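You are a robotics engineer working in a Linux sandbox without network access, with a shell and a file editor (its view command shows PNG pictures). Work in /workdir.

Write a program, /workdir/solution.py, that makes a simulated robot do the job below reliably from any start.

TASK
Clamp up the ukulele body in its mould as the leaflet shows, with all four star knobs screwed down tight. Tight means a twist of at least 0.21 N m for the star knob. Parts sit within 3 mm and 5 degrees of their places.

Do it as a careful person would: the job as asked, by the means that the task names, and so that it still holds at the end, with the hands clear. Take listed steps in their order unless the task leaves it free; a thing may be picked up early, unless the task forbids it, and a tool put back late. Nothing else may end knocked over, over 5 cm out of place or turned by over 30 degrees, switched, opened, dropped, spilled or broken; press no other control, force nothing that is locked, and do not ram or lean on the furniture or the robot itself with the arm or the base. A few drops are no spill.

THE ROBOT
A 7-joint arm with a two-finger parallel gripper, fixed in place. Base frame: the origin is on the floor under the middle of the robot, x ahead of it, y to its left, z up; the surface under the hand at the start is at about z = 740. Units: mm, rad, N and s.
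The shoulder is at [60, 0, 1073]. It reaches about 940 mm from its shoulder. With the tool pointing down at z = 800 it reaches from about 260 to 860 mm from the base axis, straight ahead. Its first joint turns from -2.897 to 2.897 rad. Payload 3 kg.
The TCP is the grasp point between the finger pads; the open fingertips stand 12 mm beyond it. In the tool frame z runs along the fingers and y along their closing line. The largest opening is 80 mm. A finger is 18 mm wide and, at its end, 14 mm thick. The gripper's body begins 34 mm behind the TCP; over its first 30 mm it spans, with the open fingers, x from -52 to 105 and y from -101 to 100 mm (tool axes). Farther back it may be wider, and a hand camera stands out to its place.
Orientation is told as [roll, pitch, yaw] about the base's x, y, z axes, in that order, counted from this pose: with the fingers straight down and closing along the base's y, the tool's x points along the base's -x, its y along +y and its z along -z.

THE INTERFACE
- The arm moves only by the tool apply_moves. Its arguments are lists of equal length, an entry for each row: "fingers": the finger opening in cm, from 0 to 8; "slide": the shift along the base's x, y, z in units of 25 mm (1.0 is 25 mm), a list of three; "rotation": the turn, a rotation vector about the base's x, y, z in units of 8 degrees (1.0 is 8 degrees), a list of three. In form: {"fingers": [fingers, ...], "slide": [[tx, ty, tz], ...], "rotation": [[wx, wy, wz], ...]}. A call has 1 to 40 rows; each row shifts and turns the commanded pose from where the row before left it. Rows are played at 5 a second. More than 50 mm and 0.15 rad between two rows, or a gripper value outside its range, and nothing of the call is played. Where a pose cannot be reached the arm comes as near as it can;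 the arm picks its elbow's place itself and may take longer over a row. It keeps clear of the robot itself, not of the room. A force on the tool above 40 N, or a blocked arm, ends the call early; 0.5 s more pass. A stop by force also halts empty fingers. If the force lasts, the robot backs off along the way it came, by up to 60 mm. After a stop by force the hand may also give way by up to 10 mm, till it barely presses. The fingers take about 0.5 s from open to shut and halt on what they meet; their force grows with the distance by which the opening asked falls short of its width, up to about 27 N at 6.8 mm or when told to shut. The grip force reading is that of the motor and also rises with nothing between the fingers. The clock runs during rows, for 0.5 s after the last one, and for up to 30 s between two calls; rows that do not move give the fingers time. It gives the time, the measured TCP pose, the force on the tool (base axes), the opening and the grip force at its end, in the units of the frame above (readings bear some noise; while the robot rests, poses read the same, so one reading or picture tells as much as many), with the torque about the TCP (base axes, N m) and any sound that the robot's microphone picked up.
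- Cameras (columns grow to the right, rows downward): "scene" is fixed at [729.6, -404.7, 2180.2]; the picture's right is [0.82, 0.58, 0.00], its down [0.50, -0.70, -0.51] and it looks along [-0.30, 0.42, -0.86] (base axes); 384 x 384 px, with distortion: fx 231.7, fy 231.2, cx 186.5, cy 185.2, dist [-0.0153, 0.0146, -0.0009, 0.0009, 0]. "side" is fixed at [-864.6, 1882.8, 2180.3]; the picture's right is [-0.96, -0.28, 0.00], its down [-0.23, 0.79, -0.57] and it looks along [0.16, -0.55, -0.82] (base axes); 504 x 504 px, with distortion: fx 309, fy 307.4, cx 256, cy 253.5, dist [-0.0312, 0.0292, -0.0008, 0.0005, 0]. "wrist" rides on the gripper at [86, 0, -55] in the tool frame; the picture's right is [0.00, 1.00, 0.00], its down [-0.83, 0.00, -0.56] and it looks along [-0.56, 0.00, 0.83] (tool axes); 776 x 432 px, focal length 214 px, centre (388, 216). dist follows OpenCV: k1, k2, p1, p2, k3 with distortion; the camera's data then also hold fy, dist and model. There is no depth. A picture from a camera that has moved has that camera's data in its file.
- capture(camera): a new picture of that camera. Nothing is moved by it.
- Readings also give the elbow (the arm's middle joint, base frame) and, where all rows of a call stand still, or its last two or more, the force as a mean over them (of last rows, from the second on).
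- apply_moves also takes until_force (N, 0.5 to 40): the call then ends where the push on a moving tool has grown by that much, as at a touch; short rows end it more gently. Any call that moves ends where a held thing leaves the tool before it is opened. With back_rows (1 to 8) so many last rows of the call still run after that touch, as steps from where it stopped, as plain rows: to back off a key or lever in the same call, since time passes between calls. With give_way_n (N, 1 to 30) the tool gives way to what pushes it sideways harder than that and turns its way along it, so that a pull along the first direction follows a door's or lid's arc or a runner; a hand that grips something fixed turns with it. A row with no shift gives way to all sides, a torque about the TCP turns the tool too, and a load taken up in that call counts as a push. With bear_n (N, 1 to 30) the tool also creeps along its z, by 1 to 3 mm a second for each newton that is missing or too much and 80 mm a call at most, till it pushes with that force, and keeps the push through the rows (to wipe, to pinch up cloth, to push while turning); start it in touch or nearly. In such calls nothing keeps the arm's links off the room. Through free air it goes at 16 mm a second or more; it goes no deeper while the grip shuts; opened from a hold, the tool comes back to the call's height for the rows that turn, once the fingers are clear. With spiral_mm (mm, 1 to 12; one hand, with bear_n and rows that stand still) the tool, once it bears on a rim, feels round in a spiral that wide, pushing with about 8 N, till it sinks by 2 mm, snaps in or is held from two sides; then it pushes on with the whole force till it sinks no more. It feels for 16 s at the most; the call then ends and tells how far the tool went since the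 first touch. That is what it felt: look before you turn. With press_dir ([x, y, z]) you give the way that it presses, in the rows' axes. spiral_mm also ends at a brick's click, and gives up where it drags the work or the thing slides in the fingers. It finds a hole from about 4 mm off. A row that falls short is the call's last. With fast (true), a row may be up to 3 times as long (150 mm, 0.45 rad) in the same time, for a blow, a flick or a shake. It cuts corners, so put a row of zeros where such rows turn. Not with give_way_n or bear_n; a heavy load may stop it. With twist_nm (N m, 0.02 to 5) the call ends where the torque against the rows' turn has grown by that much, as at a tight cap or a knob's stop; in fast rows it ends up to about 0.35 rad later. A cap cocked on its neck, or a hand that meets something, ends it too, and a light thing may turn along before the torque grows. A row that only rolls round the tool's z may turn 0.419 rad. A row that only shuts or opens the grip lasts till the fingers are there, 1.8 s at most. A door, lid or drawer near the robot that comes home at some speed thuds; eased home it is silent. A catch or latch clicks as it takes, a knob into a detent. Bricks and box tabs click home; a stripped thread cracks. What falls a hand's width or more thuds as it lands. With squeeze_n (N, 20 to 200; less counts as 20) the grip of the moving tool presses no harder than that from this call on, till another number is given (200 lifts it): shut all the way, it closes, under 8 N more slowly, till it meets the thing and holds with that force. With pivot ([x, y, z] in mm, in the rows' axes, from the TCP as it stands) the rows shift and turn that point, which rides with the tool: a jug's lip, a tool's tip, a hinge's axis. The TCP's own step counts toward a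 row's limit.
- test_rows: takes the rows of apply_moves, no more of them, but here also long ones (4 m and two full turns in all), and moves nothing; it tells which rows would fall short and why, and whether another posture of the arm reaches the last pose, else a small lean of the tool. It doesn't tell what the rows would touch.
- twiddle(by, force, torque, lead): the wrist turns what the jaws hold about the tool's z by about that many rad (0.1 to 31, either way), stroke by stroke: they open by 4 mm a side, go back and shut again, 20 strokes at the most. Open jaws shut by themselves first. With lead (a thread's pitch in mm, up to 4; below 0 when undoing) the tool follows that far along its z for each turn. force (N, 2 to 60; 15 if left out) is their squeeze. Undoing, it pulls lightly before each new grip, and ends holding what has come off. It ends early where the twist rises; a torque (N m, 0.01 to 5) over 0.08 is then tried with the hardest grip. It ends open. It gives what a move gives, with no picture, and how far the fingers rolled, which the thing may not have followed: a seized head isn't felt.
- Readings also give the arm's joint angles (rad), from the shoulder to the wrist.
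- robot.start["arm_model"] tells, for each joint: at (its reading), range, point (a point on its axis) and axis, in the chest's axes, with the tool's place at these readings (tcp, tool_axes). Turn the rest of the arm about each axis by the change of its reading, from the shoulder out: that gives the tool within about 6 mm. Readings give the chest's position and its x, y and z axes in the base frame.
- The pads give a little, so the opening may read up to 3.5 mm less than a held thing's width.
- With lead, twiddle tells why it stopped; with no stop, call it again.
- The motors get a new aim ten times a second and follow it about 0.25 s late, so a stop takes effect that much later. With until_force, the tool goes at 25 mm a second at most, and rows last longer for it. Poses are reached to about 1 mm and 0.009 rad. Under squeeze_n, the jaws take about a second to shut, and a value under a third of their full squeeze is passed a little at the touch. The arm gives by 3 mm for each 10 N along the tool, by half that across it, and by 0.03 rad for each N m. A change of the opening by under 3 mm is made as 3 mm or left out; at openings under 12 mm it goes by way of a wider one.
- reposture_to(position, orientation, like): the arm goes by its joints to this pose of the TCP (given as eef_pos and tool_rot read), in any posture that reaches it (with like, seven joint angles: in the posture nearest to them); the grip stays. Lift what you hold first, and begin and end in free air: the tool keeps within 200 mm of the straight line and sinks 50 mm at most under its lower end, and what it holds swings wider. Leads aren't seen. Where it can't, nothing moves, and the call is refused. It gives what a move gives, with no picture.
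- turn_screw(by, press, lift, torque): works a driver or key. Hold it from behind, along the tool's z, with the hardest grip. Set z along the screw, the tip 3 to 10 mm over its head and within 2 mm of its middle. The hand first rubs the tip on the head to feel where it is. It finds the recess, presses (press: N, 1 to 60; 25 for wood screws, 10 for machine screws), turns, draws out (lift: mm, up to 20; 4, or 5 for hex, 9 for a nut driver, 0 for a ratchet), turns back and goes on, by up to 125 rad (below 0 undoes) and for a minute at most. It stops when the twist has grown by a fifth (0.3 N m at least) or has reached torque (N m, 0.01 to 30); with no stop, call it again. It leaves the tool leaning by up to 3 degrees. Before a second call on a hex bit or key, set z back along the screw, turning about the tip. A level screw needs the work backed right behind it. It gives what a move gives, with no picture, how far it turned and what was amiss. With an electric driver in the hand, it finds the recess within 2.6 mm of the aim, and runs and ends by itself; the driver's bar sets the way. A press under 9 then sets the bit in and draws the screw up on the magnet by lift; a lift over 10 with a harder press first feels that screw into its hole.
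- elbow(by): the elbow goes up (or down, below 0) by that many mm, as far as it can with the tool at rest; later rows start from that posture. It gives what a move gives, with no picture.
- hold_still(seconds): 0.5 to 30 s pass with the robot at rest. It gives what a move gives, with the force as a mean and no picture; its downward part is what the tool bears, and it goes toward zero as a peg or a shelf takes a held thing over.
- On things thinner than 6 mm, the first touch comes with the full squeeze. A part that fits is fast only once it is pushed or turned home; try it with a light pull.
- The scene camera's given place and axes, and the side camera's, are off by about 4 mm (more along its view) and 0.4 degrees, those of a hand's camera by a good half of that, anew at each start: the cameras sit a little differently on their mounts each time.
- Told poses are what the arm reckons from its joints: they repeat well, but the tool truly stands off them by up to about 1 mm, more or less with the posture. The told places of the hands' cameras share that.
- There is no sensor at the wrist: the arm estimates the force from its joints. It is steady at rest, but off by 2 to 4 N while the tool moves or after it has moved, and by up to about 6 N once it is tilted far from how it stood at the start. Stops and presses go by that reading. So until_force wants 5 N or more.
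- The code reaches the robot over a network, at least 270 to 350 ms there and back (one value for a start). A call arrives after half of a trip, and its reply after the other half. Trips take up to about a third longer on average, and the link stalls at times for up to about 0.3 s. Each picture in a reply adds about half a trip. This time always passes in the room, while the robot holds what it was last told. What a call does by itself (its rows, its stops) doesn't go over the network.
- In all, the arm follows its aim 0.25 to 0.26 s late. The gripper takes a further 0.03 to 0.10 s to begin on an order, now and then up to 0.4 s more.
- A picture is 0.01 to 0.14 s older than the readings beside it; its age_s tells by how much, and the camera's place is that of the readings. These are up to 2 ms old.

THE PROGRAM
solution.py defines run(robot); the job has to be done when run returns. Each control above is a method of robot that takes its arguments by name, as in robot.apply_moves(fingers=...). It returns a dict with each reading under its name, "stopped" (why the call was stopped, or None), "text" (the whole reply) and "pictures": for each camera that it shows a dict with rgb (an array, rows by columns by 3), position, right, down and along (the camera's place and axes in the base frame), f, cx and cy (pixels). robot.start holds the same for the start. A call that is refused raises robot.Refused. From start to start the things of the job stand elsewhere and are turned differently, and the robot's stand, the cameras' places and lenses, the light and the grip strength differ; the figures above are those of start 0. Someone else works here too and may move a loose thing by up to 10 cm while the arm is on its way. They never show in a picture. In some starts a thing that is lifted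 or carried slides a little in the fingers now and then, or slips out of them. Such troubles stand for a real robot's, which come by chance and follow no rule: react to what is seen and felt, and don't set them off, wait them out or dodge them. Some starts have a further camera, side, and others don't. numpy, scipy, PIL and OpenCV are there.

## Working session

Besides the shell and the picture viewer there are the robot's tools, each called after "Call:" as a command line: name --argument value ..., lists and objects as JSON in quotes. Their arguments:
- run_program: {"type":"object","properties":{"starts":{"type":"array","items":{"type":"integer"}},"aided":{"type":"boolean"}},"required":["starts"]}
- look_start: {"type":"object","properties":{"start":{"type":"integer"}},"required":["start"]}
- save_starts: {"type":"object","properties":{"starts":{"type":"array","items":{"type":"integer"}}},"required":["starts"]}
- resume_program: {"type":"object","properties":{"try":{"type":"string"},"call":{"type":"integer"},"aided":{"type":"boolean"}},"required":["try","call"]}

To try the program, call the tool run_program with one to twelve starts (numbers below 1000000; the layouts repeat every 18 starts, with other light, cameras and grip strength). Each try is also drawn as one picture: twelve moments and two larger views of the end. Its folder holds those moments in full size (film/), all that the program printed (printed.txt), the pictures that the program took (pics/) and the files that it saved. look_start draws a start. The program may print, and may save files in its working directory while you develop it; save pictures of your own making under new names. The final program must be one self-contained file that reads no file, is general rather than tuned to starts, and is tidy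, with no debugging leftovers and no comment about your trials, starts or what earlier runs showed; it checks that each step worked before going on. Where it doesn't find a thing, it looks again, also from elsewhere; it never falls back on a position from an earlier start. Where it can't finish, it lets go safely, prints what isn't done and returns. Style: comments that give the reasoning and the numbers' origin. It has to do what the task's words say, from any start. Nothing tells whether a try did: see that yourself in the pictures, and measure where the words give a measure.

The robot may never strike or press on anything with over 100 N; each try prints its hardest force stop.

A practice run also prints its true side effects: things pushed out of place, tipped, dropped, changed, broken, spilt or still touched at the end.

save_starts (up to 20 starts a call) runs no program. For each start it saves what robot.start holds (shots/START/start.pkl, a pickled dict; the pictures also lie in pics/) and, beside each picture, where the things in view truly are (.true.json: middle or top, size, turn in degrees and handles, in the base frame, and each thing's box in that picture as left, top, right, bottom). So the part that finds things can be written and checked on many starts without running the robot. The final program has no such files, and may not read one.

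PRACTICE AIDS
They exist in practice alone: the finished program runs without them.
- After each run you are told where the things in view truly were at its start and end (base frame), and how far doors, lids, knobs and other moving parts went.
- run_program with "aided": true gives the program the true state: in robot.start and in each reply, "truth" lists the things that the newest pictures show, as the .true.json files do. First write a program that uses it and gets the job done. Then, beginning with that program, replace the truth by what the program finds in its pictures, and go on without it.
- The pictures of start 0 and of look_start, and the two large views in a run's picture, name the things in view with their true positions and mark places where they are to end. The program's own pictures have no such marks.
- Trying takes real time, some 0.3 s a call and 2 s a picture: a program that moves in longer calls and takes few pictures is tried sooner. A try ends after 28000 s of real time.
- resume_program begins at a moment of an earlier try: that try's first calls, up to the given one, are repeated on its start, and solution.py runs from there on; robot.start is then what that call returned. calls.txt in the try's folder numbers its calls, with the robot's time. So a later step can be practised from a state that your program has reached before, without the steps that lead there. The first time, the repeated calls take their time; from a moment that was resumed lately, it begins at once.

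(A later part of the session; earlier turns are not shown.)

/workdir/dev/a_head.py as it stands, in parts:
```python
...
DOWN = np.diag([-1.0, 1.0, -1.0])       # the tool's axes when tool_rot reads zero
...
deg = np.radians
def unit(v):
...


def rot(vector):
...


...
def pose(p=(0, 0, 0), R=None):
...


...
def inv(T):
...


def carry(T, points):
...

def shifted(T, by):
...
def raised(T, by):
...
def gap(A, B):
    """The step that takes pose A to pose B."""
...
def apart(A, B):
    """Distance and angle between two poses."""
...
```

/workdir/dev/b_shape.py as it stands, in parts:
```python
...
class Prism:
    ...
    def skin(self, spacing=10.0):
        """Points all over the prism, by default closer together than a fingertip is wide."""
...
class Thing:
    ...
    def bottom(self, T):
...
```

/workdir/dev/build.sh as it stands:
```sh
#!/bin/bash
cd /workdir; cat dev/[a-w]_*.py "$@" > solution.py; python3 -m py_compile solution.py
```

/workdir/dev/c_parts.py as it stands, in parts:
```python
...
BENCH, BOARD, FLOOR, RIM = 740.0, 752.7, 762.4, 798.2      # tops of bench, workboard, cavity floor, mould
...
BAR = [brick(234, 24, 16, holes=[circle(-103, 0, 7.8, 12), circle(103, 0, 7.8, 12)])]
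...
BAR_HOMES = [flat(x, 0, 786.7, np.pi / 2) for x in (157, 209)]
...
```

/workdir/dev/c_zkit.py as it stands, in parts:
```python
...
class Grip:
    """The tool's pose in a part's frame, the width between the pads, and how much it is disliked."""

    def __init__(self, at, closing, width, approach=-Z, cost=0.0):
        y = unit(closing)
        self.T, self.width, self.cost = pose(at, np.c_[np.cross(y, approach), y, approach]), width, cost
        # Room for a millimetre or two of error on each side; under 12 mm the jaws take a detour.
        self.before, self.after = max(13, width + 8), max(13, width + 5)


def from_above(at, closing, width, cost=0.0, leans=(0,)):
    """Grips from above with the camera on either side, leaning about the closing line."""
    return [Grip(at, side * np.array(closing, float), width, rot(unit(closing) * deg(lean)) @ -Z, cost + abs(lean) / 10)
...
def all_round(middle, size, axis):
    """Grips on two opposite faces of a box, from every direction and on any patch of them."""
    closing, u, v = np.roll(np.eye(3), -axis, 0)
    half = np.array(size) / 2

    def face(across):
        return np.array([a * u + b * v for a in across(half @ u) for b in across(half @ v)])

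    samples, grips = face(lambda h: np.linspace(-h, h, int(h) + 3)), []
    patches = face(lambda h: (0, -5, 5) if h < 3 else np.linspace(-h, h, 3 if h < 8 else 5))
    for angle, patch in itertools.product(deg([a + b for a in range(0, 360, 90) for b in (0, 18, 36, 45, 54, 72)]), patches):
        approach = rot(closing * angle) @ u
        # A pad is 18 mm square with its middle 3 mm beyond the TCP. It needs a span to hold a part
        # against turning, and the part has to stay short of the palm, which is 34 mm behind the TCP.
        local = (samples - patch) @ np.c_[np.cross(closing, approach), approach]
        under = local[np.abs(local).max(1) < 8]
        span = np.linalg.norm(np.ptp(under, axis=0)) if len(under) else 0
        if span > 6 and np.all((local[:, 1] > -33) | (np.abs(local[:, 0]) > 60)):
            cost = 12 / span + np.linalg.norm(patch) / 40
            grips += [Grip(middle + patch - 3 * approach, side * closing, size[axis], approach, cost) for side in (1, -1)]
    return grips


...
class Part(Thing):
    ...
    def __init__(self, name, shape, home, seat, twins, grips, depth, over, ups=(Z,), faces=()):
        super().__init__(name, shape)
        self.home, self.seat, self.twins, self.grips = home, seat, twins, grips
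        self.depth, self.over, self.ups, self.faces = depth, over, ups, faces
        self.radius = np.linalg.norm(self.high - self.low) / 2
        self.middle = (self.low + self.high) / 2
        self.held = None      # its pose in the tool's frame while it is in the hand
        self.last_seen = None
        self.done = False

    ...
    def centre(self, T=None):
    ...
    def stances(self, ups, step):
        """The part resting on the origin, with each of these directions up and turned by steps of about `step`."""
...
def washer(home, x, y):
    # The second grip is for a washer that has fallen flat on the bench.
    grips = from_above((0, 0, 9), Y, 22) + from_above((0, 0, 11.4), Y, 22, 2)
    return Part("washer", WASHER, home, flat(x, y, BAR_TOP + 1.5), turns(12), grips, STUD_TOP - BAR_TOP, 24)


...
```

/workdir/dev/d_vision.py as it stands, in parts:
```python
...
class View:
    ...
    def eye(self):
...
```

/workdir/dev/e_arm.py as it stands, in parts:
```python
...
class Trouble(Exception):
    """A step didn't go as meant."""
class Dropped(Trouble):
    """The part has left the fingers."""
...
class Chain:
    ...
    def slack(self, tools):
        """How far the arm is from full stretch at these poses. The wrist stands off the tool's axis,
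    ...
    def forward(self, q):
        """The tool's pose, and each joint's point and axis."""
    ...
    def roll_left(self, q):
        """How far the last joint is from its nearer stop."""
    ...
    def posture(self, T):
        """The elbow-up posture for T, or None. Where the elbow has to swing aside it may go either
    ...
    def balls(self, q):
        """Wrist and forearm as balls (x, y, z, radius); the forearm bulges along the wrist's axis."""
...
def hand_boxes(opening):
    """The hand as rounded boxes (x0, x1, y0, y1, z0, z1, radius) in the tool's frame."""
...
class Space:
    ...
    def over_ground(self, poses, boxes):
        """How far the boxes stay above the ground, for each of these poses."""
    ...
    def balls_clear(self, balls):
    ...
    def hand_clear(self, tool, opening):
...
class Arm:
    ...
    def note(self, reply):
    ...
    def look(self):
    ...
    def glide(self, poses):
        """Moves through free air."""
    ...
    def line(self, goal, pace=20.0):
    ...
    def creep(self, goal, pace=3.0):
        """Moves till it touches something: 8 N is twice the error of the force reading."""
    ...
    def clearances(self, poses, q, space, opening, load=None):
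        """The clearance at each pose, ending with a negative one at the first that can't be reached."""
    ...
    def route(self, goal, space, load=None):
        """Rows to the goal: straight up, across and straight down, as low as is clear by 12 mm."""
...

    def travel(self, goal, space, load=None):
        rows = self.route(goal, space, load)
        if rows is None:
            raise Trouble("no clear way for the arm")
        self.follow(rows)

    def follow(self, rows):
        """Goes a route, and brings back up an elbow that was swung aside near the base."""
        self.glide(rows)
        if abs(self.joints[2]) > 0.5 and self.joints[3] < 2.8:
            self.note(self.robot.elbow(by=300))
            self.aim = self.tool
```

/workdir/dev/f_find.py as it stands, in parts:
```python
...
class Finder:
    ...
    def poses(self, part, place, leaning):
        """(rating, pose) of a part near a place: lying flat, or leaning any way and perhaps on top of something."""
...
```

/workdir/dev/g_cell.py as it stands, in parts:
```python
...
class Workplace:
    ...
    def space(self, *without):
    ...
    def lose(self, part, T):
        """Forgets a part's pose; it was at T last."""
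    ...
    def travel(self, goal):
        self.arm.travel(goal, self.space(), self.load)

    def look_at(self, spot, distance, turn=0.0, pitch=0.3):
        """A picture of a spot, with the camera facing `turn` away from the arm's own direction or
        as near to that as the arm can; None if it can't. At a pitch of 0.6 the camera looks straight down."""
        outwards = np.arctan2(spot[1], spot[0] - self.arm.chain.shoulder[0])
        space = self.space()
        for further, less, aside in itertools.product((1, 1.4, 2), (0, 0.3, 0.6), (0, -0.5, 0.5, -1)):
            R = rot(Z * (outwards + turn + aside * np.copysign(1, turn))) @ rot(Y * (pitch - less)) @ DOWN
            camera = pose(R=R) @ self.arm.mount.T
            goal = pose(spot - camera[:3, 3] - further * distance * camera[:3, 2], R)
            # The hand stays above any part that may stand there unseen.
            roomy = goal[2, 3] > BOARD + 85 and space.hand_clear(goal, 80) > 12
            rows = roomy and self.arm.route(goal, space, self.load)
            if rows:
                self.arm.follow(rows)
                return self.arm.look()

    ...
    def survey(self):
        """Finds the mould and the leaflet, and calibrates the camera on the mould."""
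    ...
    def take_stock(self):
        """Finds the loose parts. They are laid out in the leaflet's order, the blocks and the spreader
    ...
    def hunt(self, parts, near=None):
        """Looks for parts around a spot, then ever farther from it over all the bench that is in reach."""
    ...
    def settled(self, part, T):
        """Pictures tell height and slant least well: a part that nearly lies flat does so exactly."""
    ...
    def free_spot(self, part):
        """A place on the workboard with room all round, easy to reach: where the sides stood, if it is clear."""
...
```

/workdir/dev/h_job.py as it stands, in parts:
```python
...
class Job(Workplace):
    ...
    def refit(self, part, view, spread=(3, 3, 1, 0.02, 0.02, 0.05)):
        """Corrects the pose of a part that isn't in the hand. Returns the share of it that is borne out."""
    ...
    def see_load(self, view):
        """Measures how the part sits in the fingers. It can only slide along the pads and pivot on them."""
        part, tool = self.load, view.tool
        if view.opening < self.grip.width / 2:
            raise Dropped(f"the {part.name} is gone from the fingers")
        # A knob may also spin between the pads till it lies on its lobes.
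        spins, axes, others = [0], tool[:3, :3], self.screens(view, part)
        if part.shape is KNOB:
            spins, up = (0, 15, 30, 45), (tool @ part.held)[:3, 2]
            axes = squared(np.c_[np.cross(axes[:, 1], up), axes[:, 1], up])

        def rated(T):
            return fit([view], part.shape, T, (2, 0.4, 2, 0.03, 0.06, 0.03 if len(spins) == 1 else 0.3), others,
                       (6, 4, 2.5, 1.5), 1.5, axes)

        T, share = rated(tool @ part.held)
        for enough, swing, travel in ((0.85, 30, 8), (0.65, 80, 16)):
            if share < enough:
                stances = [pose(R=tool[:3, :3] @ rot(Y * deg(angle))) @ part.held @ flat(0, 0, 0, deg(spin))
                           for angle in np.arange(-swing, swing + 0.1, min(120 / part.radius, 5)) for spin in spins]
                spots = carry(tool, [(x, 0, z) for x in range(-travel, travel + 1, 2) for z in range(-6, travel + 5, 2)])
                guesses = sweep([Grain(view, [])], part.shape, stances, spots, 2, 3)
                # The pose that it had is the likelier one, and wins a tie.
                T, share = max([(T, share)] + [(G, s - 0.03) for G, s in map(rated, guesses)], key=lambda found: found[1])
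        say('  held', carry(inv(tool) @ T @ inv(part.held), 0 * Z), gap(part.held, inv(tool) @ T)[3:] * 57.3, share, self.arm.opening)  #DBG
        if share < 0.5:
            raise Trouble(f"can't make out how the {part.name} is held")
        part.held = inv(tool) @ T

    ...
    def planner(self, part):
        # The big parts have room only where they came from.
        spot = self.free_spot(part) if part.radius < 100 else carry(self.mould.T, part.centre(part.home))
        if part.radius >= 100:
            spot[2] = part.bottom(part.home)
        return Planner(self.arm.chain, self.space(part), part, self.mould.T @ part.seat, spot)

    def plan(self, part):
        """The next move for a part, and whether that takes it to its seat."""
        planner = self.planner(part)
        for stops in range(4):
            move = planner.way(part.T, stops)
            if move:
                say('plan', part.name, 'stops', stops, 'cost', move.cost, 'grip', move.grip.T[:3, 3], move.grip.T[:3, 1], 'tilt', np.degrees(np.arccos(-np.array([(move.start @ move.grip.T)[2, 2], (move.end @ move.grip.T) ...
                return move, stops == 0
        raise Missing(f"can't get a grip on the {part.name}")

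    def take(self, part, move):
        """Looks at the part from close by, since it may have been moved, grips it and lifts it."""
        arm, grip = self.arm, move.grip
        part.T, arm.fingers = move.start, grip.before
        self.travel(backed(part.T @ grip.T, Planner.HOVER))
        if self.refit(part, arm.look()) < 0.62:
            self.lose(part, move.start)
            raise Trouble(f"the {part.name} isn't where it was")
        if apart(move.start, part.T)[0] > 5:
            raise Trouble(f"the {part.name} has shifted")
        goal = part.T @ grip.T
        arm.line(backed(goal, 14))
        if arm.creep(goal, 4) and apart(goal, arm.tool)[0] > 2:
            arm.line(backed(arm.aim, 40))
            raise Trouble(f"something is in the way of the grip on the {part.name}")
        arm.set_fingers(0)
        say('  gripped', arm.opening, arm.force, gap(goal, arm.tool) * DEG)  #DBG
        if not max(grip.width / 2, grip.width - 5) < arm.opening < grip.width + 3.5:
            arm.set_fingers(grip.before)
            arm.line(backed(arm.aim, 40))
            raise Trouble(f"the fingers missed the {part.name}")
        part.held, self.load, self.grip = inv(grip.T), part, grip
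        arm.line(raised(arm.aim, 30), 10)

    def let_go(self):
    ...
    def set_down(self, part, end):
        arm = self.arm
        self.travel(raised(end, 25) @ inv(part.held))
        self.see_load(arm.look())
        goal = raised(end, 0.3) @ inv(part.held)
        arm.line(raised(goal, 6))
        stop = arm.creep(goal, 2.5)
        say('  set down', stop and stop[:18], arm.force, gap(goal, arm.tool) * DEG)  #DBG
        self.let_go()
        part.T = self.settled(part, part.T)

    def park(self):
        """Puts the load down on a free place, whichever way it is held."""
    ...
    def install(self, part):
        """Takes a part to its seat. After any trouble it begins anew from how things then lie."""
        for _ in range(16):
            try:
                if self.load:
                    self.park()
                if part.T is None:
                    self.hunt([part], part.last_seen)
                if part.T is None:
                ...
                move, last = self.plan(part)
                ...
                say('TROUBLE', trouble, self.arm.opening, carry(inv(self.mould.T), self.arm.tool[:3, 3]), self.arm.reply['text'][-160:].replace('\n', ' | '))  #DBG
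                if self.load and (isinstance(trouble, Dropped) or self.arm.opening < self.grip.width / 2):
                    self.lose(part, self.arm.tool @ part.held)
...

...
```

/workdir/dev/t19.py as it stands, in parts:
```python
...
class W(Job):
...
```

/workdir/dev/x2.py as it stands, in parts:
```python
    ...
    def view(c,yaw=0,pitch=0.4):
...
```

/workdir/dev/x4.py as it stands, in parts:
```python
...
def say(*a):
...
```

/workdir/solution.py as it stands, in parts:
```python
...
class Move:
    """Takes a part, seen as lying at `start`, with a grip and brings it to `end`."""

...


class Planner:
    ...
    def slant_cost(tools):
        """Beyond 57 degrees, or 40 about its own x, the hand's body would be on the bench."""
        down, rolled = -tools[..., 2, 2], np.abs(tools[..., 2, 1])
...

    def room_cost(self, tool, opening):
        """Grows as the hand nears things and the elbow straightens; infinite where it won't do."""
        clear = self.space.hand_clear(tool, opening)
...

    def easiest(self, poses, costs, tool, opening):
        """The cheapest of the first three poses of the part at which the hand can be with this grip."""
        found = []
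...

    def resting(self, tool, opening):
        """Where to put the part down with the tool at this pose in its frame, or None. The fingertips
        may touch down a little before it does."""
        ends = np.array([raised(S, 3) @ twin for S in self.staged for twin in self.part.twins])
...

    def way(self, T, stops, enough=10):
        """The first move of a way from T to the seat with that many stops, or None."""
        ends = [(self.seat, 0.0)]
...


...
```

```bash
cd /workdir; cat > dev/sub.py <<'EOF'
def sub(f,a,b):
    f='/workdir/dev/'+f; s=open(f).read(); assert s.count(a)==1,(f,s.count(a),a); open(f,'w').write(s.replace(a,b))
EOF
python3 - <<'EOF'
exec(open('/workdir/dev/sub.py').read())
sub('e_arm.py','''    def travel(self, goal, space, load=None):
        rows = self.route(goal, space, load)
        if rows is None:
            raise Trouble("no clear way for the arm")
        self.follow(rows)

    def follow(self, rows):
        """Goes a route, and brings back up an elbow that was swung aside near the base."""
        self.glide(rows)
        if abs(self.joints[2]) > 0.5 and self.joints[3] < 2.8:
            self.note(self.robot.elbow(by=300))
            self.aim = self.tool
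''','''    def travel(self, goal, space, load=None):
        """Goes to the goal by a clear route. Tells whether there was one."""
        self.unwind(space, load)
        rows = self.route(goal, space, load)
        if rows:
            self.glide(rows)
            self.unwind(space, load)
        return bool(rows)

    def unwind(self, space, load):
        """Near the base the robot swings its elbow aside and leaves it there. Left so, the shoulder
        winds up from move to move, and the last joint is no longer where the plans expect it."""
        best = self.chain.posture(self.aim)
        if best is None or abs(self.joints[2]) < abs(best[2]) + 0.4:
            return
        if self.joints[1] > 0.4:      # the upper arm leans out, so the elbow can rise with the tool at rest
            self.note(self.robot.elbow(by=300))
            self.aim = self.tool
            if abs(self.joints[2]) < abs(best[2]) + 0.4:
                return
        way = [self.chain.forward(q)[0] for q in np.linspace(self.joints, best, 12)]
        say('  unwind', self.joints, best, max(apart(T, self.aim)[0] for T in way))  #DBG
        if min(self.clearances(way, self.joints, space, self.fingers, load)) > 10:
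            self.note(self.robot.reposture_to(position=self.aim[:3, 3].tolist(), like=best.tolist(),
                                              orientation=Rotation.from_matrix(self.aim[:3, :3] @ DOWN).as_euler("xyz").tolist()))
            say('  unwound', self.joints, gap(self.aim, self.tool) * DEG)  #DBG
            self.aim = self.tool
''')
sub('g_cell.py','''        self.arm.travel(goal, self.space(), self.load)
''','''        if not self.arm.travel(goal, self.space(), self.load):
            raise Trouble("no clear way for the arm")
''')
sub('g_cell.py','''            roomy = goal[2, 3] > BOARD + 85 and space.hand_clear(goal, 80) > 12
            rows = roomy and self.arm.route(goal, space, self.load)
            if rows:
                self.arm.follow(rows)
                return self.arm.look()''','''            if goal[2, 3] > BOARD + 85 and space.hand_clear(goal, 80) > 12 and self.arm.travel(goal, space, self.load):
                return self.arm.look()''')

sub('c_zkit.py','''    """The tool's pose in a part's frame, the width between the pads, and how much it is disliked."""

    def __init__(self, at, closing, width, approach=-Z, cost=0.0):
        y = unit(closing)
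        self.T, self.width, self.cost = pose(at, np.c_[np.cross(y, approach), y, approach]), width, cost
        # Room for a millimetre or two of error on each side; under 12 mm the jaws take a detour.
        self.before, self.after = max(13, width + 8), max(13, width + 5)
''','''    """The tool's pose in a part's frame, the width between the pads, and how much it is disliked.
    In a grip that is `askew` the part may turn as the pads close on it."""

    def __init__(self, at, closing, width, approach=-Z, cost=0.0, askew=False):
        y = unit(closing)
        self.T, self.width, self.cost = pose(at, np.c_[np.cross(y, approach), y, approach]), width, cost
        # Room for a millimetre or two of error on each side; under 12 mm the jaws take a detour.
        self.before, self.after = max(13, width + 8), max(13, width + 5)
        # The pads give by up to 3.5 mm.
        self.askew, self.least = askew, 1.0 if askew else max(width / 2, width - 5)
''')
sub('c_zkit.py','''    patches = face(lambda h: (0, -5, 5) if h < 3 else np.linspace(-h, h, 3 if h < 8 else 5))
''','''    # On a small face the pad's middle may well lie beyond the edge.
    patches = face(lambda h: np.linspace(-h - 3, h + 3, 5) if h < 8 else np.linspace(-h, h, 5))
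''')
sub('c_zkit.py','''    grips = from_above((0, 0, 9), Y, 22) + from_above((0, 0, 11.4), Y, 22, 2)
''','''    grips = from_above((0, 0, 9), Y, 22, 0, (0, -12, 12)) + from_above((0, 0, 11.4), Y, 22, 2)
''')
sub('c_zkit.py','''        self.home, self.seat, self.twins, self.grips = home, seat, twins, grips
''','''        self.home, self.seat, self.twins, self.grips = home, seat, twins, grips
        self.stage = None      # where it is put down on the way, if it is too big for any free spot
''')
EOF
cat > dev/f_plan.py <<'EOF'
# ----------------------------------------------------------------------------
# Planning how a part gets to its seat
# ----------------------------------------------------------------------------
def backed(tool, by):
    return shifted(tool, -by * tool[:3, 2])


class Move:
    """Takes a part, seen as lying at `start`, with a grip and brings it to `end`."""

    def __init__(self, cost, grip, start, end):
        self.cost, self.grip, self.start, self.end = cost, grip, start, end


class Planner:
    """A part that lies badly is first set down in one of the `staged` poses and taken anew: leaning the
    hand one way to take it and the other way to set it down turns it over by up to a right angle."""
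    HOVER = 50.0      # the hand closes in on a part from this far

    def __init__(self, chain, space, part, seat, staged):
        self.chain, self.space, self.part, self.seat, self.staged = chain, space, part, seat, staged
        self.onward = {}

    def slant_cost(self, tools):
        """Beyond 57 degrees, or 40 about its own x, the hand's body would be on the bench."""
        down, rolled = -tools[..., 2, 2], np.abs(tools[..., 2, 1])
        fine = (down > 0.54) & (rolled < 0.65) & (self.chain.slack(tools) > 2)
        return np.where(fine, 2 * (1 - down) + 2 * rolled, np.inf)

    def room_cost(self, tool, opening):
        """Grows as the hand nears things and the elbow straightens; infinite where it won't do."""
        clear = self.space.hand_clear(tool, opening)
        q = self.chain.posture(tool) if clear > 0.8 else None
        if q is None or self.chain.posture(backed(tool, self.HOVER)) is None:
            return np.inf
        clear = min([clear, self.space.balls_clear(self.chain.balls(q)) - 5]
                    + [self.space.hand_clear(backed(tool, by), opening) for by in (12, 28, self.HOVER)])
        return 3 / clear + 0.3 / max(q[3] - 0.3, 0.1) + 0.1 / self.chain.roll_left(q) if clear > 0.8 else np.inf

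    def easiest(self, poses, costs, tool, opening):
        """The cheapest of the first three poses of the part at which the hand can be with this grip."""
        found = []
        if costs.min() < np.inf:      # the bench alone rules out most poses, and is quickly tested
            costs = np.where(self.space.over_ground(poses @ tool, hand_boxes(opening)) > 0.8, costs, np.inf)
        for k in np.argsort(costs):
            if np.isinf(costs[k]) or len(found) == 3:
                break
            cost = costs[k] + self.room_cost(poses[k] @ tool, opening)
            found += [(cost, poses[k])] if cost < np.inf else []
        return min(found, key=lambda f: f[0], default=(np.inf, None))

    def resting(self, tool, opening):
        """Where to put the part down with the tool at this pose in its frame, or None. The fingertips
        may touch down a little before it does."""
        ends = np.array([raised(S, 3) @ twin for S in self.staged for twin in self.part.twins])
        costs = self.slant_cost(ends @ tool) + 3 * (np.abs(ends[:, 2, 2]) < 0.9)
        end = self.easiest(ends, costs, tool, opening)[1]
        return None if end is None else raised(end, -3)

    def way(self, T, stops, enough=10):
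        """The first move of a way from T to the seat with that many stops, or None."""
        ends = [(self.seat, 0.0)]
        if stops:
            if stops not in self.onward:
                self.onward[stops] = [(S, self.way(S, stops - 1, 2)) for S in self.staged]
            ends = [(S, move.cost) for S, move in self.onward[stops] if move]
            if not ends:
                return None
        twins = self.part.twins
        starts, later = T @ twins, np.repeat([cost for _, cost in ends], len(twins))
        ends = np.vstack([S @ twins for S, _ in ends])
        options = []
        for grip in self.part.holds if stops else self.part.grips:
            taking = self.slant_cost(starts @ grip.T)
            if taking.min() < np.inf:
                leaving = self.slant_cost(ends @ grip.T) + later
                options.append((grip.cost + taking.min() + leaving.min(), grip, taking, leaving))
        found = []
        for least, grip, taking, leaving in sorted(options, key=lambda option: option[0]):
            if np.isinf(least) or len(found) == enough:
                break
            more, end = self.easiest(ends, leaving, grip.T, grip.after)
            cost, start = self.easiest(starts, taking, grip.T, grip.before) if end is not None else (np.inf, None)
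            found += [Move(grip.cost + cost + more, grip, start, end)] if start is not None else []
        return min(found, key=lambda move: move.cost, default=None)

    def takeable(self, T):
        """Whether any proper grip gets at the part."""
        starts = T @ self.part.twins
        return any(self.easiest(starts, self.slant_cost(starts @ grip.T), grip.T, grip.before)[1] is not None
                   for grip in self.part.holds)

    def leaning(self, point):
        """The hand at a point, leaning out from the robot as it must far out or under the leaflet."""
        bearing = np.arctan2(point[1], point[0] - self.chain.shoulder[0])
        return np.array([pose(point, rot(Z * (bearing + aside)) @ rot(-Y * deg(lean)) @ rot(Z * deg(spin)) @ DOWN)
                         for lean in (0, 8, 15, 22, 30, 38, 46) for aside in ((0, -0.4, 0.4) if lean else (0,))
                         for spin in range(0, 360, 10)])

    def askew_grip(self, T, cloud, tool):
        """What comes between the pads with the hand at `tool`, as a grip; None if too little does."""
        x, y, z = carry(inv(tool), cloud).T
        passed, under = (np.abs(x) < 11) & (z < 14), (np.abs(x) < 8) & (np.abs(z - 3) < 8)
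        if not under.any() or z[passed].min() < -25 or np.ptp(y[passed]) > 68:
            return None
        cells = len(np.unique(np.round(x[under] / 3) + 10 * np.round(z[under] / 3)))      # 36 fill a pad
        local = inv(T) @ shifted(tool, tool[:3, 1] * (y[passed].min() + y[passed].max()) / 2)
        # The more askew and the farther from its middle it is held, the likelier it is to squirt or swing.
        cost = (40 / cells + 4 * np.arccos(min(1, np.abs(local[:3, 1]).max()))
                + np.linalg.norm(local[:3, 3] - self.part.middle) / 20)
        return Grip(local[:3, 3], local[:3, 1], np.ptp(y[passed]), local[:3, 2], cost, True) if cells > 7 else None

    def anyhow(self, T):
        """A move that fetches a part which no proper grip gets at, or None."""
        part, options = self.part, []
        cloud = carry(T, np.vstack([prism.skin(2.5) for prism in part.shape]))
        along = np.linspace(-1, 1, 7 if part.radius > 40 else 1) * (part.radius > 40) * min(36, 0.7 * part.radius)
        for point in carry(T, part.middle + along[:, None] * np.eye(3)[np.argmax(part.high - part.low)]):
            tools = self.leaning(point)
            lowest = np.maximum(0, 2 - self.space.over_ground(tools, hand_boxes(40)))
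            for tool, rise, back in ((tool, rise, back) for tool, rise in zip(tools, lowest) for back in (0, 6, 12)):
                tool = backed(raised(tool, max(0, rise + back * tool[2, 2])), back)
                grip = self.slant_cost(tool) < np.inf and self.askew_grip(T, cloud, tool)
                if grip:
                    options.append((grip.cost + self.slant_cost(T @ grip.T), grip))
        found = []
        for cost, grip in sorted(options, key=lambda option: option[0]):
            cost += self.room_cost(T @ grip.T, grip.before) if cost < np.inf else 0
            end = self.resting(grip.T, grip.after) if cost < np.inf else None
            found += [Move(cost, grip, T, end)] if end is not None else []
            if len(found) == 25:
                break
        return min(found, key=lambda move: move.cost, default=None)


EOF
python3 - <<'EOF'
exec(open('/workdir/dev/sub.py').read())
sub('h_job.py','''        # The big parts have room only where they came from.
        spot = self.free_spot(part) if part.radius < 100 else carry(self.mould.T, part.centre(part.home))
        if part.radius >= 100:
            spot[2] = part.bottom(part.home)
        return Planner(self.arm.chain, self.space(part), part, self.mould.T @ part.seat, spot)
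''','''        if part.radius < 100:
            spot = self.free_spot(part)
            staged = [shifted(T, spot) for T in part.stances(part.ups, deg(30))]
        else:      # a big part has room only on a rest; for either bar the nearer one is free by then
            staged = [self.mould.T @ (BAR_HOMES[0] if part.shape is BAR else part.home)]
        return Planner(self.arm.chain, self.space(part), part, self.mould.T @ part.seat, staged)
''')
sub('h_job.py','''        for stops in range(4):
            move = planner.way(part.T, stops)
            if move:
''','''        for stops in (0, 1, 2, 3, None) if planner.takeable(part.T) else (None,):
            move = planner.anyhow(part.T) if stops is None else planner.way(part.T, stops)
            if move:
''')
sub('c_zkit.py','''        self.stage = None      # where it is put down on the way, if it is too big for any free spot
''','')
EOF
(timeout 550 python3 dev/t19.py 2 4 7 8 9 > v/p1.txt 2>&1 &  timeout 550 python3 dev/t19.py 11 13 14 0 10 > v/p2.txt 2>&1; wait); cat v/p1.txt v/p2.txt
```

```text
2  tail b:0 c6.1 t[12 12] 1s; waist :None c6.2 t[22 22] 4s; medium:0 c5.2 t[0 0] 1s;
4  tail b:0 c5.0 t[24 24] 1s; medium:0 c5.2 t[0 0] 1s; star k:1 c4.5 t[18 18] 7s; star k:None c7.7 t[46 46] 2s;
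7  neck b:2 c8.8 t[18 18] 67s; tail b:2 c8.8 t[0 0] 58s; medium:0 c5.1 t[0 0] 1s; clamp :None c4.2 t[15 15] 8s;
8  tail b:0 c6.8 t[24 24] 1s; medium:0 c5.0 t[0 0] 1s; clamp :1 c8.9 t[36 36] 7s; star k:None c2.6 t[0 0] 100s; star k:1 c6.8 t[13  8] 12s;
9  waist :2 c8.3 t[36 54] 4s; medium:0 c5.1 t[0 0] 1s; star k:1 c6.3 t[18 18] 4s; star k:3 c20.8 t[36 36] 63s;
11  waist :None c4.3 t[15 15] 7s; medium:0 c5.1 t[0 0] 1s; star k:1 c6.7 t[18 19] 7s;
13  waist :None c7.3 t[38 38] 3s; medium:0 c5.5 t[0 0] 1s; star k:1 c10.2 t[15 37] 15s; star k:None c6.6 t[38 38] 1s;
14  tail b:2 c9.5 t[36 36] 63s; medium:0 c5.1 t[0 0] 1s; clamp :1 c6.5 t[0 0] 3s; star k:1 c6.2 t[18 18] 6s;
0  neck b:2 c7.4 t[0 0] 45s; tail b:2 c7.5 t[0 0] 53s; waist :2 c8.8 t[45 45] 10s; medium:0 c5.0 t[0 0] 1s; star k:1 c6.8 t[36  1] 6s; star k:1 c6.2 t[19 36] 19s;
10  waist :3 c12.1 t[0 0] 34s; medium:0 c5.1 t[0 0] 1s; star k:1 c6.7 t[13  8] 7s;
```

```bash
cd /workdir; cat > dev/t26.py <<'EOF'
exec(open('/workdir/dev/t19.py').read().split("if __name__")[0])
w=W(8)
for p in w.parts[:15]: p.T=w.mould.T@p.seat
p=w.parts[15]; P=w.planner(p); print(len(P.staged),len(p.holds),[tuple(S[2,:3].round(1)) for S in P.staged][::4])
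ups=[S for S in P.staged if S[2,2]<-.9]; lob=[S for S in P.staged if abs(S[2,2])<.1]
print(len(ups),len(lob))
starts=np.vstack([S@p.twins for S in ups]); ends=np.vstack([S@p.twins for S in lob])
for g in p.holds:
    a=P.slant_cost(starts@g.T); b=P.slant_cost(ends@g.T)
    if a.min()<np.inf and b.min()<np.inf:
        ga=np.where(a<np.inf,P.space.over_ground(starts@g.T,hand_boxes(g.before)),-99).max(); gb=np.where(b<np.inf,P.space.over_ground(ends@g.T,hand_boxes(g.after)),-99).max()
        if min(ga,gb)>-2: print(g.T[:3,3],g.T[:3,2],g.T[:3,1],round(g.cost,1),ga.round(1),gb.round(1))
EOF
python3 dev/t26.py
```

```text
28 1048 [(np.float64(0.0), np.float64(0.0), np.float64(1.0)), (np.float64(0.0), np.float64(1.0), np.float64(0.0)), (np.float64(0.0), np.float64(1.0), np.float64(0.0)), (np.float64(0.0), np.float64(1.0), np.float64(0.0)), (np.float64(0.0), np.float64(0.8), np.float64(0.6)), (np.float64(0.0), np.float64(0.8), np.float64(0.6)), (np.float64(0.0), np.float64(0.8), np.float64(0.6))]
2 12
[ 0.   -6.43 -6.76] [0.   0.81 0.59] [-1. -0. -0.] 2.2 0.6 1.3
[ 0.   -4.43 -6.76] [0.   0.81 0.59] [-1. -0. -0.] 1.7 0.6 -0.7
[ 0.   -3.76 -7.43] [0.   0.59 0.81] [1. 0. 0.] 2.1 -1.4 1.4
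[ 0.   -1.76 -7.43] [0.   0.59 0.81] [1. 0. 0.] 1.7 -1.4 -0.6
[ 0.    1.76 -7.43] [ 0.   -0.59  0.81] [-1. -0. -0.] 1.7 -1.4 -0.6
[ 0.    3.76 -7.43] [ 0.   -0.59  0.81] [-1. -0. -0.] 2.1 -1.4 1.4
[ 0.    4.43 -6.76] [ 0.   -0.81  0.59] [1. 0. 0.] 1.7 0.6 -0.7
[ 0.    6.43 -6.76] [ 0.   -0.81  0.59] [1. 0. 0.] 2.2 0.6 1.3
```

```bash
cd /workdir; python3 - <<'EOF'
exec(open('/workdir/dev/sub.py').read())
s=open('/workdir/dev/f_plan.py').read()
a=s.index('    def resting(self'); b=s.index('    def leaning(self')
s=s[:a]+'''    def resting(self, tool, opening):
        """Where to put the part down with the tool at this pose in its frame, or None."""
        ends = np.array([raised(S, self.DROP) @ twin for S in self.staged for twin in self.part.twins])
        costs = self.slant_cost(ends @ tool) + 3 * (np.abs(ends[:, 2, 2]) < 0.9)
        return self.easiest(ends, costs, tool, opening)[1]

    def arrivals(self, stops):
        """The grips and the end poses for the first move of a way with that many stops, the least cost
        of each pair of them, and a store for the best end of each grip."""
        if stops not in self.known:
            grips, ends = self.part.grips, [(self.seat, 0.0)]
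            if stops:
                onward = [(S, self.way(S, stops - 1, 2)) for S in self.staged]
                grips, ends = self.part.holds, [(raised(S, self.DROP), move.cost) for S, move in onward if move]
            later = np.repeat([cost for _, cost in ends], len(self.part.twins))
            ends = np.reshape([S @ self.part.twins for S, _ in ends], (-1, 4, 4))
            self.known[stops] = grips, ends, np.array([self.slant_cost(ends @ grip.T) + later for grip in grips]), {}
        return self.known[stops]

    def way(self, T, stops, enough=10):
        """The first move of a way from T to the seat with that many stops, or None."""
        grips, ends, leaving, best = self.arrivals(stops)
        starts, found = T @ self.part.twins, []
        taking = self.slant_cost(starts @ np.array([grip.T for grip in grips])[:, None])
        least = [grip.cost for grip in grips] + taking.min(1) + leaving.min(1, initial=np.inf)
        for k in np.argsort(least)[:np.sum(least < np.inf)]:
            if k not in best:
                best[k] = self.easiest(ends, leaving[k], grips[k].T, grips[k].after)
            more, end = best[k]
            if end is not None:
                cost, start = self.easiest(starts, taking[k], grips[k].T, grips[k].before)
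                found += [Move(grips[k].cost + cost + more, grips[k], start, end)] if start is not None else []
            if len(found) == enough:
                break
        return min(found, key=lambda move: move.cost, default=None)

    def takeable(self, T):
        """Whether any proper grip gets at the part."""
        starts = T @ self.part.twins
        return any(self.easiest(starts, self.slant_cost(starts @ grip.T), grip.T, grip.before)[1] is not None
                   for grip in self.part.holds)

'''+s[b:]
s=s.replace('''from this far
''','''from this far
    DROP = 2.5        # where the hand can't get lower, a part may be let go this far above a free spot
''').replace("self.onward = {}","self.known = {}")
open('/workdir/dev/f_plan.py','w').write(s)
sub('c_zkit.py','''    # On a small face the pad's middle may well lie beyond the edge.
    patches = face(lambda h: np.linspace(-h - 3, h + 3, 5) if h < 8 else np.linspace(-h, h, 5))
''','''    # On a small face the pad's middle may well lie beyond the edge. A long part held far from its middle swings.
    patches = face(lambda h: np.linspace(-1, 1, 5) * (h + 3.5 if h < 8 else h if h < 60 else 30))
''')
EOF
(timeout 550 python3 dev/t19.py 2 4 7 8 9 1 3 5 > v/p1.txt 2>&1 &  timeout 550 python3 dev/t19.py 11 13 14 0 10 12 15 16 17 > v/p2.txt 2>&1; wait); cat v/p1.txt v/p2.txt
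```

```text
2  tail b:0 c6.1 t[12 12] 1s; waist :None c6.2 t[22 22] 5s; medium:0 c5.2 t[0 0] 1s;
4  tail b:0 c5.0 t[24 24] 1s; medium:0 c5.2 t[0 0] 1s; star k:1 c4.2 t[18 18] 3s; star k:None c7.7 t[46 46] 2s;
7  neck b:2 c8.7 t[18 18] 61s; tail b:2 c8.1 t[0 0] 33s; medium:0 c5.1 t[0 0] 1s; clamp :None c4.2 t[15 15] 6s;
8  tail b:0 c6.8 t[24 24] 1s; medium:0 c5.0 t[0 0] 1s; clamp :None c3.1 t[8 8] 6s; star k:3 c19.4 t[36 36] 43s; star k:1 c6.6 t[5 1] 8s;
9  waist :2 c8.0 t[36 54] 3s; medium:0 c5.1 t[0 0] 1s; star k:1 c5.4 t[18 18] 2s; star k:2 c14.1 t[54 36] 14s;
1  tail b:2 c8.8 t[36 36] 44s; medium:0 c5.1 t[0 0] 1s; star k:1 c5.4 t[18 18] 3s; star k:1 c6.6 t[36  1] 6s;
3  tail b:2 c8.6 t[36 36] 39s; medium:0 c5.0 t[0 0] 1s;
5  tail b:2 c7.7 t[1 0] 50s; medium:0 c5.1 t[0 0] 1s;
11  waist :None c4.3 t[15 15] 8s; medium:0 c5.1 t[0 0] 1s; star k:1 c6.5 t[18 19] 2s;
13  waist :None c7.3 t[38 38] 2s; medium:0 c5.5 t[0 0] 1s; star k:1 c9.1 t[15 37] 11s; star k:None c6.6 t[38 38] 2s;
14  tail b:2 c9.1 t[36 36] 33s; medium:0 c5.1 t[0 0] 1s; clamp :1 c6.2 t[0 0] 5s; star k:1 c5.3 t[18 18] 2s;
0  neck b:2 c7.2 t[0 0] 31s; tail b:2 c7.4 t[0 0] 37s; waist :2 c8.0 t[45 45] 4s; medium:0 c5.0 t[0 0] 1s; star k:1 c6.6 t[36  1] 3s; star k:1 c6.0 t[19 36] 14s;
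10  waist :3 c11.1 t[0 0] 26s; medium:0 c5.1 t[0 0] 1s; star k:1 c6.6 t[13  8] 3s;
12  medium:0 c5.0 t[0 0] 1s;
15  medium:0 c5.1 t[0 0] 1s; star k:1 c8.1 t[31 37] 4s;
16  medium:0 c5.0 t[0 0] 1s;
17  medium:0 c5.0 t[0 0] 1s; star k:1 c6.7 t[45  8] 5s;
```

```bash
cd /workdir; python3 - <<'EOF'
exec(open('/workdir/dev/sub.py').read())
sub('h_job.py','''        if view.opening < self.grip.width / 2:
            raise Dropped(f"the {part.name} is gone from the fingers")
''','''        if view.opening < self.grip.least:
            raise Dropped(f"the {part.name} is gone from the fingers")
        if self.grip.askew:
            return
''')
sub('h_job.py','''        if not max(grip.width / 2, grip.width - 5) < arm.opening < grip.width + 3.5:
''','''        if not grip.least < arm.opening < grip.width + 3.5:
''')
sub('h_job.py','''        goal = raised(end, 0.3) @ inv(part.held)
        arm.line(raised(goal, 6))
        stop = arm.creep(goal, 2.5)
        say('  set down', stop and stop[:18], arm.force, gap(goal, arm.tool) * DEG)  #DBG
        self.let_go()
        part.T = self.settled(part, part.T)
''','''        goal = end @ inv(part.held)
        goal = raised(goal, -min(Planner.DROP - 0.3, self.space().hand_clear(goal, self.grip.after) - 0.8))
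        arm.line(raised(goal, 12 if self.grip.askew else 6))
        stop = arm.creep(goal, 2.5)
        say('  set down', stop and stop[:18], arm.force, gap(goal, arm.tool) * DEG)  #DBG
        self.let_go()
        # It may have toppled.
        part.T = raised(end, -Planner.DROP)
        if self.refit(part, arm.look(), (3, 3, 1, 0.02, 0.02, 0.2)) < 0.8:
            self.lose(part, end)
''')
sub('h_job.py','''self.arm.opening < self.grip.width / 2):''','''self.arm.opening < self.grip.least):''')
EOF
cat > dev/x8.py <<'EOF'
ONLY={628:[4,18],578:[18],430:[4],395:[4,2],324:[10],428:[15,10]}
def main(w):
    w.survey(); w.take_stock()
    key=min(ONLY,key=lambda x:abs(x-w.mould.T[0,3]))
    for k in ONLY[key]:
        p=w.parts[k]
        if k==18: p=max([q for q in w.parts[15:] if q.T is not None],key=lambda q:np.linalg.norm((q.centre()-w.arm.chain.shoulder)[:2]))
        for _ in range(6):
            try:
                if w.load: w.park()
                if p.T is None: w.hunt([p],p.last_seen)
                m,last=w.plan(p)
                if last: break
                w.take(p,m); w.set_down(p,m.end)
            except Missing as e: say('MISSING',e); break
            except Trouble as e:
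                say('TROUBLE',e,w.arm.reply['text'][:300])
                if w.load and (isinstance(e,Dropped) or w.arm.opening<w.grip.least): w.lose(p,w.arm.tool@p.held)
EOF
dev/build.sh dev/x4.py dev/x8.py
```

```text
(no output)
```

Call:
run_program --starts '[13,4]'

```text
start 13: the program ran to its end; ended at 592 s after 170 calls; force stops 0; side effects: none; picture: runs/023_start13/film.png
truly, at the start (base frame, mm): bent side middle [627.0, -322.0, 778.0], turned 180.0 degrees; bent side middle [627.0, -208.0, 778.0], turned 180.0 degrees; neck block middle [785.0, -226.0, 778.0], turned -68.0 degrees; tail block middle [850.0, -128.0, 778.0], turned 120.0 degrees; waist spreader middle [894.0, -300.0, 749.0], turned -99.0 degrees; medium brace middle [775.0, -408.0, 766.0], turned -90.0 degrees; short brace middle [775.0, -325.0, 766.0], turned 0.0 degrees; long brace middle [595.0, -408.0, 766.0], turned -90.0 degrees; soundboard middle [660.0, 288.0, 768.0], turned 0.0 degrees; clamp bar middle [785.0, 20.0, 787.0], turned 0.0 degrees; clamp bar middle [837.0, 20.0, 787.0], turned 0.0 degrees; thick washer middle [570.0, 402.0, 764.0], turned -90.0 degrees; thick washer middle [640.0, 402.0, 764.0], turned -90.0 degrees; thick washer middle [710.0, 402.0, 764.0], turned -90.0 degrees; star knob middle [489.0, 501.0, 749.0], turned -85.0 degrees; star knob middle [474.0, 478.0, 755.0], turned -112.0 degrees
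truly, at the end (base frame, mm): bent side middle [627.0, -322.0, 778.0], turned -180.0 degrees; bent side middle [627.0, -208.0, 778.0], turned -180.0 degrees; neck block middle [785.0, -226.0, 778.0], turned -68.0 degrees; tail block middle [850.0, -128.0, 778.0], turned 120.0 degrees; waist spreader middle [894.0, -300.0, 749.0], turned -99.0 degrees; medium brace middle [775.0, -408.0, 766.0], turned -90.0 degrees; short brace middle [775.0, -325.0, 766.0], turned 0.0 degrees; long brace middle [595.0, -408.0, 766.0], turned -90.0 degrees; soundboard middle [660.0, 288.0, 768.0], turned 0.0 degrees; clamp bar middle [785.0, 20.0, 787.0], turned 0.0 degrees; clamp bar middle [837.0, 20.0, 787.0], turned 0.0 degrees; star knob middle [489.0, 501.0, 749.0], turned -85.0 degrees; star knob middle [474.0, 478.0, 755.0], turned -112.0 degrees; star knob middle [552.0, 496.0, 749.0], turned -177.0 degrees; star knob middle [568.0, -271.0, 765.0], turned -47.0 degrees; body mould middle [628.0, 20.0, 800.0], turned -90.0 degrees

start 4: the program ran to its end; ended at 475 s after 151 calls; force stops 1, the hardest at 40 N; side effects: none; picture: runs/023_start4/film.png
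truly, at the start (base frame, mm): bent side middle [577.0, -322.0, 778.0], turned -180.0 degrees; bent side middle [577.0, -208.0, 778.0], turned -180.0 degrees; neck block middle [839.0, -258.0, 765.0], turned -161.0 degrees; tail block middle [831.0, -329.0, 765.0], turned 160.0 degrees; waist spreader middle [776.0, -295.0, 765.0], turned 11.0 degrees; medium brace middle [725.0, -408.0, 766.0], turned -90.0 degrees; long brace middle [545.0, -408.0, 766.0], turned -90.0 degrees; soundboard middle [610.0, 288.0, 768.0], turned 0.0 degrees; clamp bar middle [735.0, 20.0, 787.0], turned 0.0 degrees; clamp bar middle [787.0, 20.0, 787.0], turned 0.0 degrees; thick washer middle [520.0, 402.0, 764.0], turned -90.0 degrees; thick washer middle [590.0, 402.0, 764.0], turned -90.0 degrees; thick washer middle [660.0, 402.0, 764.0], turned -90.0 degrees; thick washer middle [730.0, 402.0, 764.0], turned -90.0 degrees; star knob middle [506.0, 450.0, 762.0], turned -84.0 degrees; star knob middle [829.0, 442.0, 752.0], turned -128.0 degrees
truly, at the end (base frame, mm): bent side middle [565.0, -348.0, 778.0], turned -179.0 degrees; bent side middle [577.0, -208.0, 778.0], turned -180.0 degrees; neck block middle [839.0, -258.0, 765.0], turned -161.0 degrees; tail block middle [831.0, -329.0, 765.0], turned 160.0 degrees; waist spreader middle [776.0, -295.0, 765.0], turned 11.0 degrees; short brace middle [725.0, -325.0, 766.0], turned 0.0 degrees; long brace middle [545.0, -408.0, 766.0], turned -90.0 degrees; soundboard middle [610.0, 288.0, 768.0], turned 0.0 degrees; clamp bar middle [735.0, 20.0, 787.0], turned 0.0 degrees; clamp bar middle [787.0, 20.0, 787.0], turned 0.0 degrees; star knob middle [506.0, 450.0, 762.0], turned -84.0 degrees; star knob middle [517.0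, -268.0, 765.0], turned 133.0 degrees; star knob middle [454.0, 423.0, 762.0], turned -31.0 degrees; star knob middle [701.0, 499.0, 749.0], turned -73.0 degrees; body mould middle [578.0, 20.0, 800.0], turned -90.0 degrees; mould workboard middle [625.0, 20.0, 759.0], turned -90.0 degrees
```

```bash
cd /workdir; for r in $(ls runs | tail -2); do echo $r; grep -v "guesses" runs/$r/log.txt | cut -c1-200 | tail -42; done
```

```text
023_start13
elbow: [254.0, -98.0, 1317.0]
chest position
[32 c105 248s] found star knob 0.87 at [ -56.7 -288.5  764.6] up [-0.   0.8  0.6] x [ 0.1  -0.99 -0.  ]
[32 c105 281s] plan star knob stops None cost 2.61 grip [0.01 9.72 7.22] [-1.    0.04 -0.05] tilt [0. 0.]
[33 c108 287s]   refit star knob [-0.11  0.12  0.73 -0.29  0.48 -0.56] 0.6
[33 c108 287s] TROUBLE the star knob isn't where it was t: 391.6
eef_pos: [571.2, -268.5, 826.2]
tool_rot: [0.003, 0.0, 0.039]
force: [-2.1, 0.9, 0.3]
mean force: [-2.08, 0.91, 0.34]
torque: [-0.02, -0.21, 0.06]
opening: 38.0
gripper_force: 0.0
joint angles: [-0.466, 0.473, -0.017, 2.114, 0.021, 0.557, -0.538]
elbow: [254.1, -99.3, 1317.0]
chest position
[36 c117 297s] found star knob 0.87 at [ -56.6 -288.4  764.6] up [-0.   0.8  0.6] x [ 0.11 -0.99 -0.  ]
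[36 c117 331s] plan star knob stops None cost 2.62 grip [0.02 9.72 7.22] [-1.    0.04 -0.05] tilt [0. 0.]
[37 c120 337s]   refit star knob [-0.21 -0.02  0.63 -0.98  0.35 -1.02] 0.6
[37 c120 337s] TROUBLE the star knob isn't where it was t: 443.6
eef_pos: [571.0, -268.5, 826.3]
tool_rot: [-0.003, -0.003, 0.035]
force: [-1.7, -2.1, 0.9]
mean force: [-1.69, -2.02, 0.93]
torque: [0.17, -0.26, 0.08]
opening: 38.0
gripper_force: 0.0
joint angles: [-0.478, 0.471, -0.005, 2.119, 0.0, 0.546, -0.518]
elbow: [252.0, -99.9, 1317.0]
chest posit
[40 c129 348s] found star knob 0.88 at [ -56.7 -288.7  764.6] up [-0.   0.8  0.6] x [ 0.1 -1.  -0. ]
[40 c129 381s] plan star knob stops None cost 2.6 grip [0.   9.72 7.21] [-1.    0.04 -0.05] tilt [0. 0.]
[41 c132 386s]   refit star knob [-0.01  0.15  0.59 -0.4   0.14 -0.08] 0.62
[41 c135 387s]   gripped 29.7 [-1.9 -0.8  1. ] [ 0.04  0.05  0.01 -0.01  0.01  0.02]
[42 c141 391s]   set down None [1.4 1.3 1. ] [-0.34  0.09  0.69  0.12  0.11  0.19]
[43 c145 393s]   refit star knob [-0.62  0.64 -0.1  -1.93 -0.13 -0.24] 0.74
[46 c154 404s] found star knob 0.83 at [ -61.  -289.9  764.6] up [-0.   0.8  0.6] x [ 1.    0.02 -0.  ]
[46 c154 441s] plan star knob stops None cost 2.61 grip [-0.19  9.73  7.2 ] [-1.   -0.01  0.01] tilt [0. 0.]
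[47 c157 447s]   refit star knob [ 0.45  0.43 -0.21 -1.91 -0.23 -0.13] 0.72
[47 c160 448s]   gripped 29.7 [-0.1 -0.5  0.8] [-0.57  0.03  0.12  0.08  0.17  0.09]
[48 c166 451s]   set down None [-0.1 -1.3  0.4] [ 0.26 -0.13 -0.11  0.12 -0.28  0.  ]
[49 c170 453s]   refit star knob [-0.56 -0.67 -0.21 -1.77 -0.21  0.15] 0.74
023_start4
[6 c18 17s] mould [577.63  19.98  -0.  ] -0.13 0.96
[10 c30 56s] found waist spreader 0.98 at [ 198.8 -314.3  764.7] up [-0. -0.  1.] x [-0.19  0.98 -0.  ]
[10 c30 56s] found neck block 0.96 at [ 261.8 -277.4  764.5] up [-0. -0.  1.] x [-0.33  0.95 -0.  ]
[10 c30 56s] found tail block 0.92 at [ 253.8 -348.3  764.5] up [-0. -0.  1.] x [ 0.34  0.94 -0.  ]
[14 c42 84s] found star knob 0.92 at [-73.2 429.7 762.2] up [ 0. -0.  1.] x [0.81 0.59 0.  ]
[14 c42 84s] found star knob 0.89 at [121.5 478.8 749.5] up [ 0. -0.  1.] x [0.69 0.72 0.  ]
[14 c42 84s] found star knob 0.86 at [-125.1  402.8  762.2] up [ 0. -0.  1.] x [0.88 0.48 0.  ]
[14 c42 84s] found star knob 0.82 at [248.8 421.8 751.9] up [0.  0.8 0.6] x [0.61 0.79 0.  ]
[14 c42 88s] plan star knob stops None cost 8.51 grip [-3.18 19.11  9.87] [-0.24 -0.49  0.84] tilt [38.  28.9]
[15 c46 94s]   refit star knob [ 0.52  0.41  0.28  0.12  0.28 -0.27] 0.86
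[15 c49 95s]   gripped 11.2 [-2.1 -1.8  3.7] [ 0.61 -0.51  2.78  0.24 -0.08  0.04]
[16 c56 100s]   set down stopped in row 5:  [-0.6 -1.2  1.2] [ 0.31 -0.28  6.43  0.3   0.03 -0.41]
[17 c60 102s]   refit star knob [  5.05  -1.98   0.76  -0.69  -0.4  -26.11] 0.86
[17 c60 135s] plan star knob stops None cost 4.0 grip [-8.8   3.85  7.71] [-0.23 -0.91  0.35] tilt [0.   0.79]
[18 c63 141s]   refit star knob [-0.21 -0.32  0.16 -0.03  0.62 -2.24] 0.86
[18 c66 142s]   gripped 26.4 [-2.4 -1.6 -1. ] [-0.48  0.24  3.13  0.21  0.21 -0.01]
[19 c72 147s]   set down stopped in row 5:  [-2.2 -1.2 -0.4] [-0.09  0.3   3.64 -0.12 -0.07  0.03]
[20 c76 149s]   refit star knob [-3.   -1.68  1.04 -0.29  0.3   2.89] 0.92
[20 c76 181s] plan star knob stops None cost 4.09 grip [-4.7   1.79  3.79] [-0.33 -0.92  0.22] tilt [0.   0.41]
[21 c79 186s]   refit star knob [ 0.01 -0.56  0.44  0.01  0.12  0.47] 0.81
[21 c82 187s]   gripped 30.1 [-2.9 -1.6 -0.6] [0.28 0.07 0.17 0.06 0.03 0.11]
[22 c88 190s]   set down None [-1.1 -0.2  1.6] [-0.36  0.52  0.55 -0.08 -0.17  0.26]
[23 c92 192s]   refit star knob [-0.92  0.22  1.14 -0.57  0.67  0.27] 0.79
[23 c94 193s]   unwind [ 0.04  0.48 -0.6   2.01  0.3   1.06 -0.2 ] [-0.64  0.4   0.12  2.01 -0.05  1.03  0.04] 15.6
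[23 c95 194s]   unwound [-0.62  0.4   0.1   2.01 -0.04  1.03  0.03] [ 0.3   0.    0.4  -0.02  0.08  0.02]
[26 c103 205s] found star knob 0.91 at [ -60.8 -289.   764.6] up [0.  0.8 0.6] x [ 1. -0.  0.]
[26 c103 237s] plan star knob stops None cost 2.59 grip [-0.14  9.73  7.2 ] [-1.  0. -0.] tilt [0. 0.]
[27 c106 243s]   refit star knob [ 0.05 -0.47  1.11 -1.    0.07 -0.15] 0.89
[27 c109 244s]   gripped 29.1 [-1.9 -0.5 -0.4] [-0.27  0.16  0.19  0.09  0.11  0.04]
[28 c115 248s]   set down None [-2.2 -1.8  1.2] [ 0.47 -0.02  0.9  -0.23  0.    0.13]
[29 c119 250s]   refit star knob [ 0.35  0.42  1.08 -1.26  0.01  0.04] 0.85
[29 c119 284s] plan star knob stops None cost 2.48 grip [-0.13  9.57  7.41] [-1.    0.01 -0.01] tilt [0.   1.26]
[30 c122 289s]   refit star knob [-0.   -0.31  0.27 -0.38 -0.2  -0.03] 0.85
[30 c125 289s]   gripped 29.1 [-2.9  0.8  0.6] [ 0.06 -0.5  -0.44 -0.31 -0.03 -0.03]
[31 c131 293s]   set down None [-1.2  0.   0.8] [-0.34 -0.35  0.5  -0.17  0.17 -0.07]
[32 c135 294s]   refit star knob [-0.83  0.81  0.86 -1.22  0.09  0.21] 0.83
[32 c135 326s] plan star knob stops None cost 2.58 grip [-0.13  9.57  7.41] [-1.    0.01 -0.01] tilt [0.   1.23]
[33 c138 331s]   refit star knob [-0.08 -0.45  0.37 -0.36 -0.02 -0.31] 0.85
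[33 c141 332s]   gripped 29.1 [-2.  -1.5 -0.6] [-0.65 -0.66  0.07 -0.04  0.14 -0.47]
[34 c147 336s]   set down None [-0.7 -1.3 -0.4] [ 0.07  0.14  0.5   0.03 -0.21 -0.17]
[35 c151 337s]   refit star knob [-0.18  1.53  0.84 -1.45  0.01  0.04] 0.82
```

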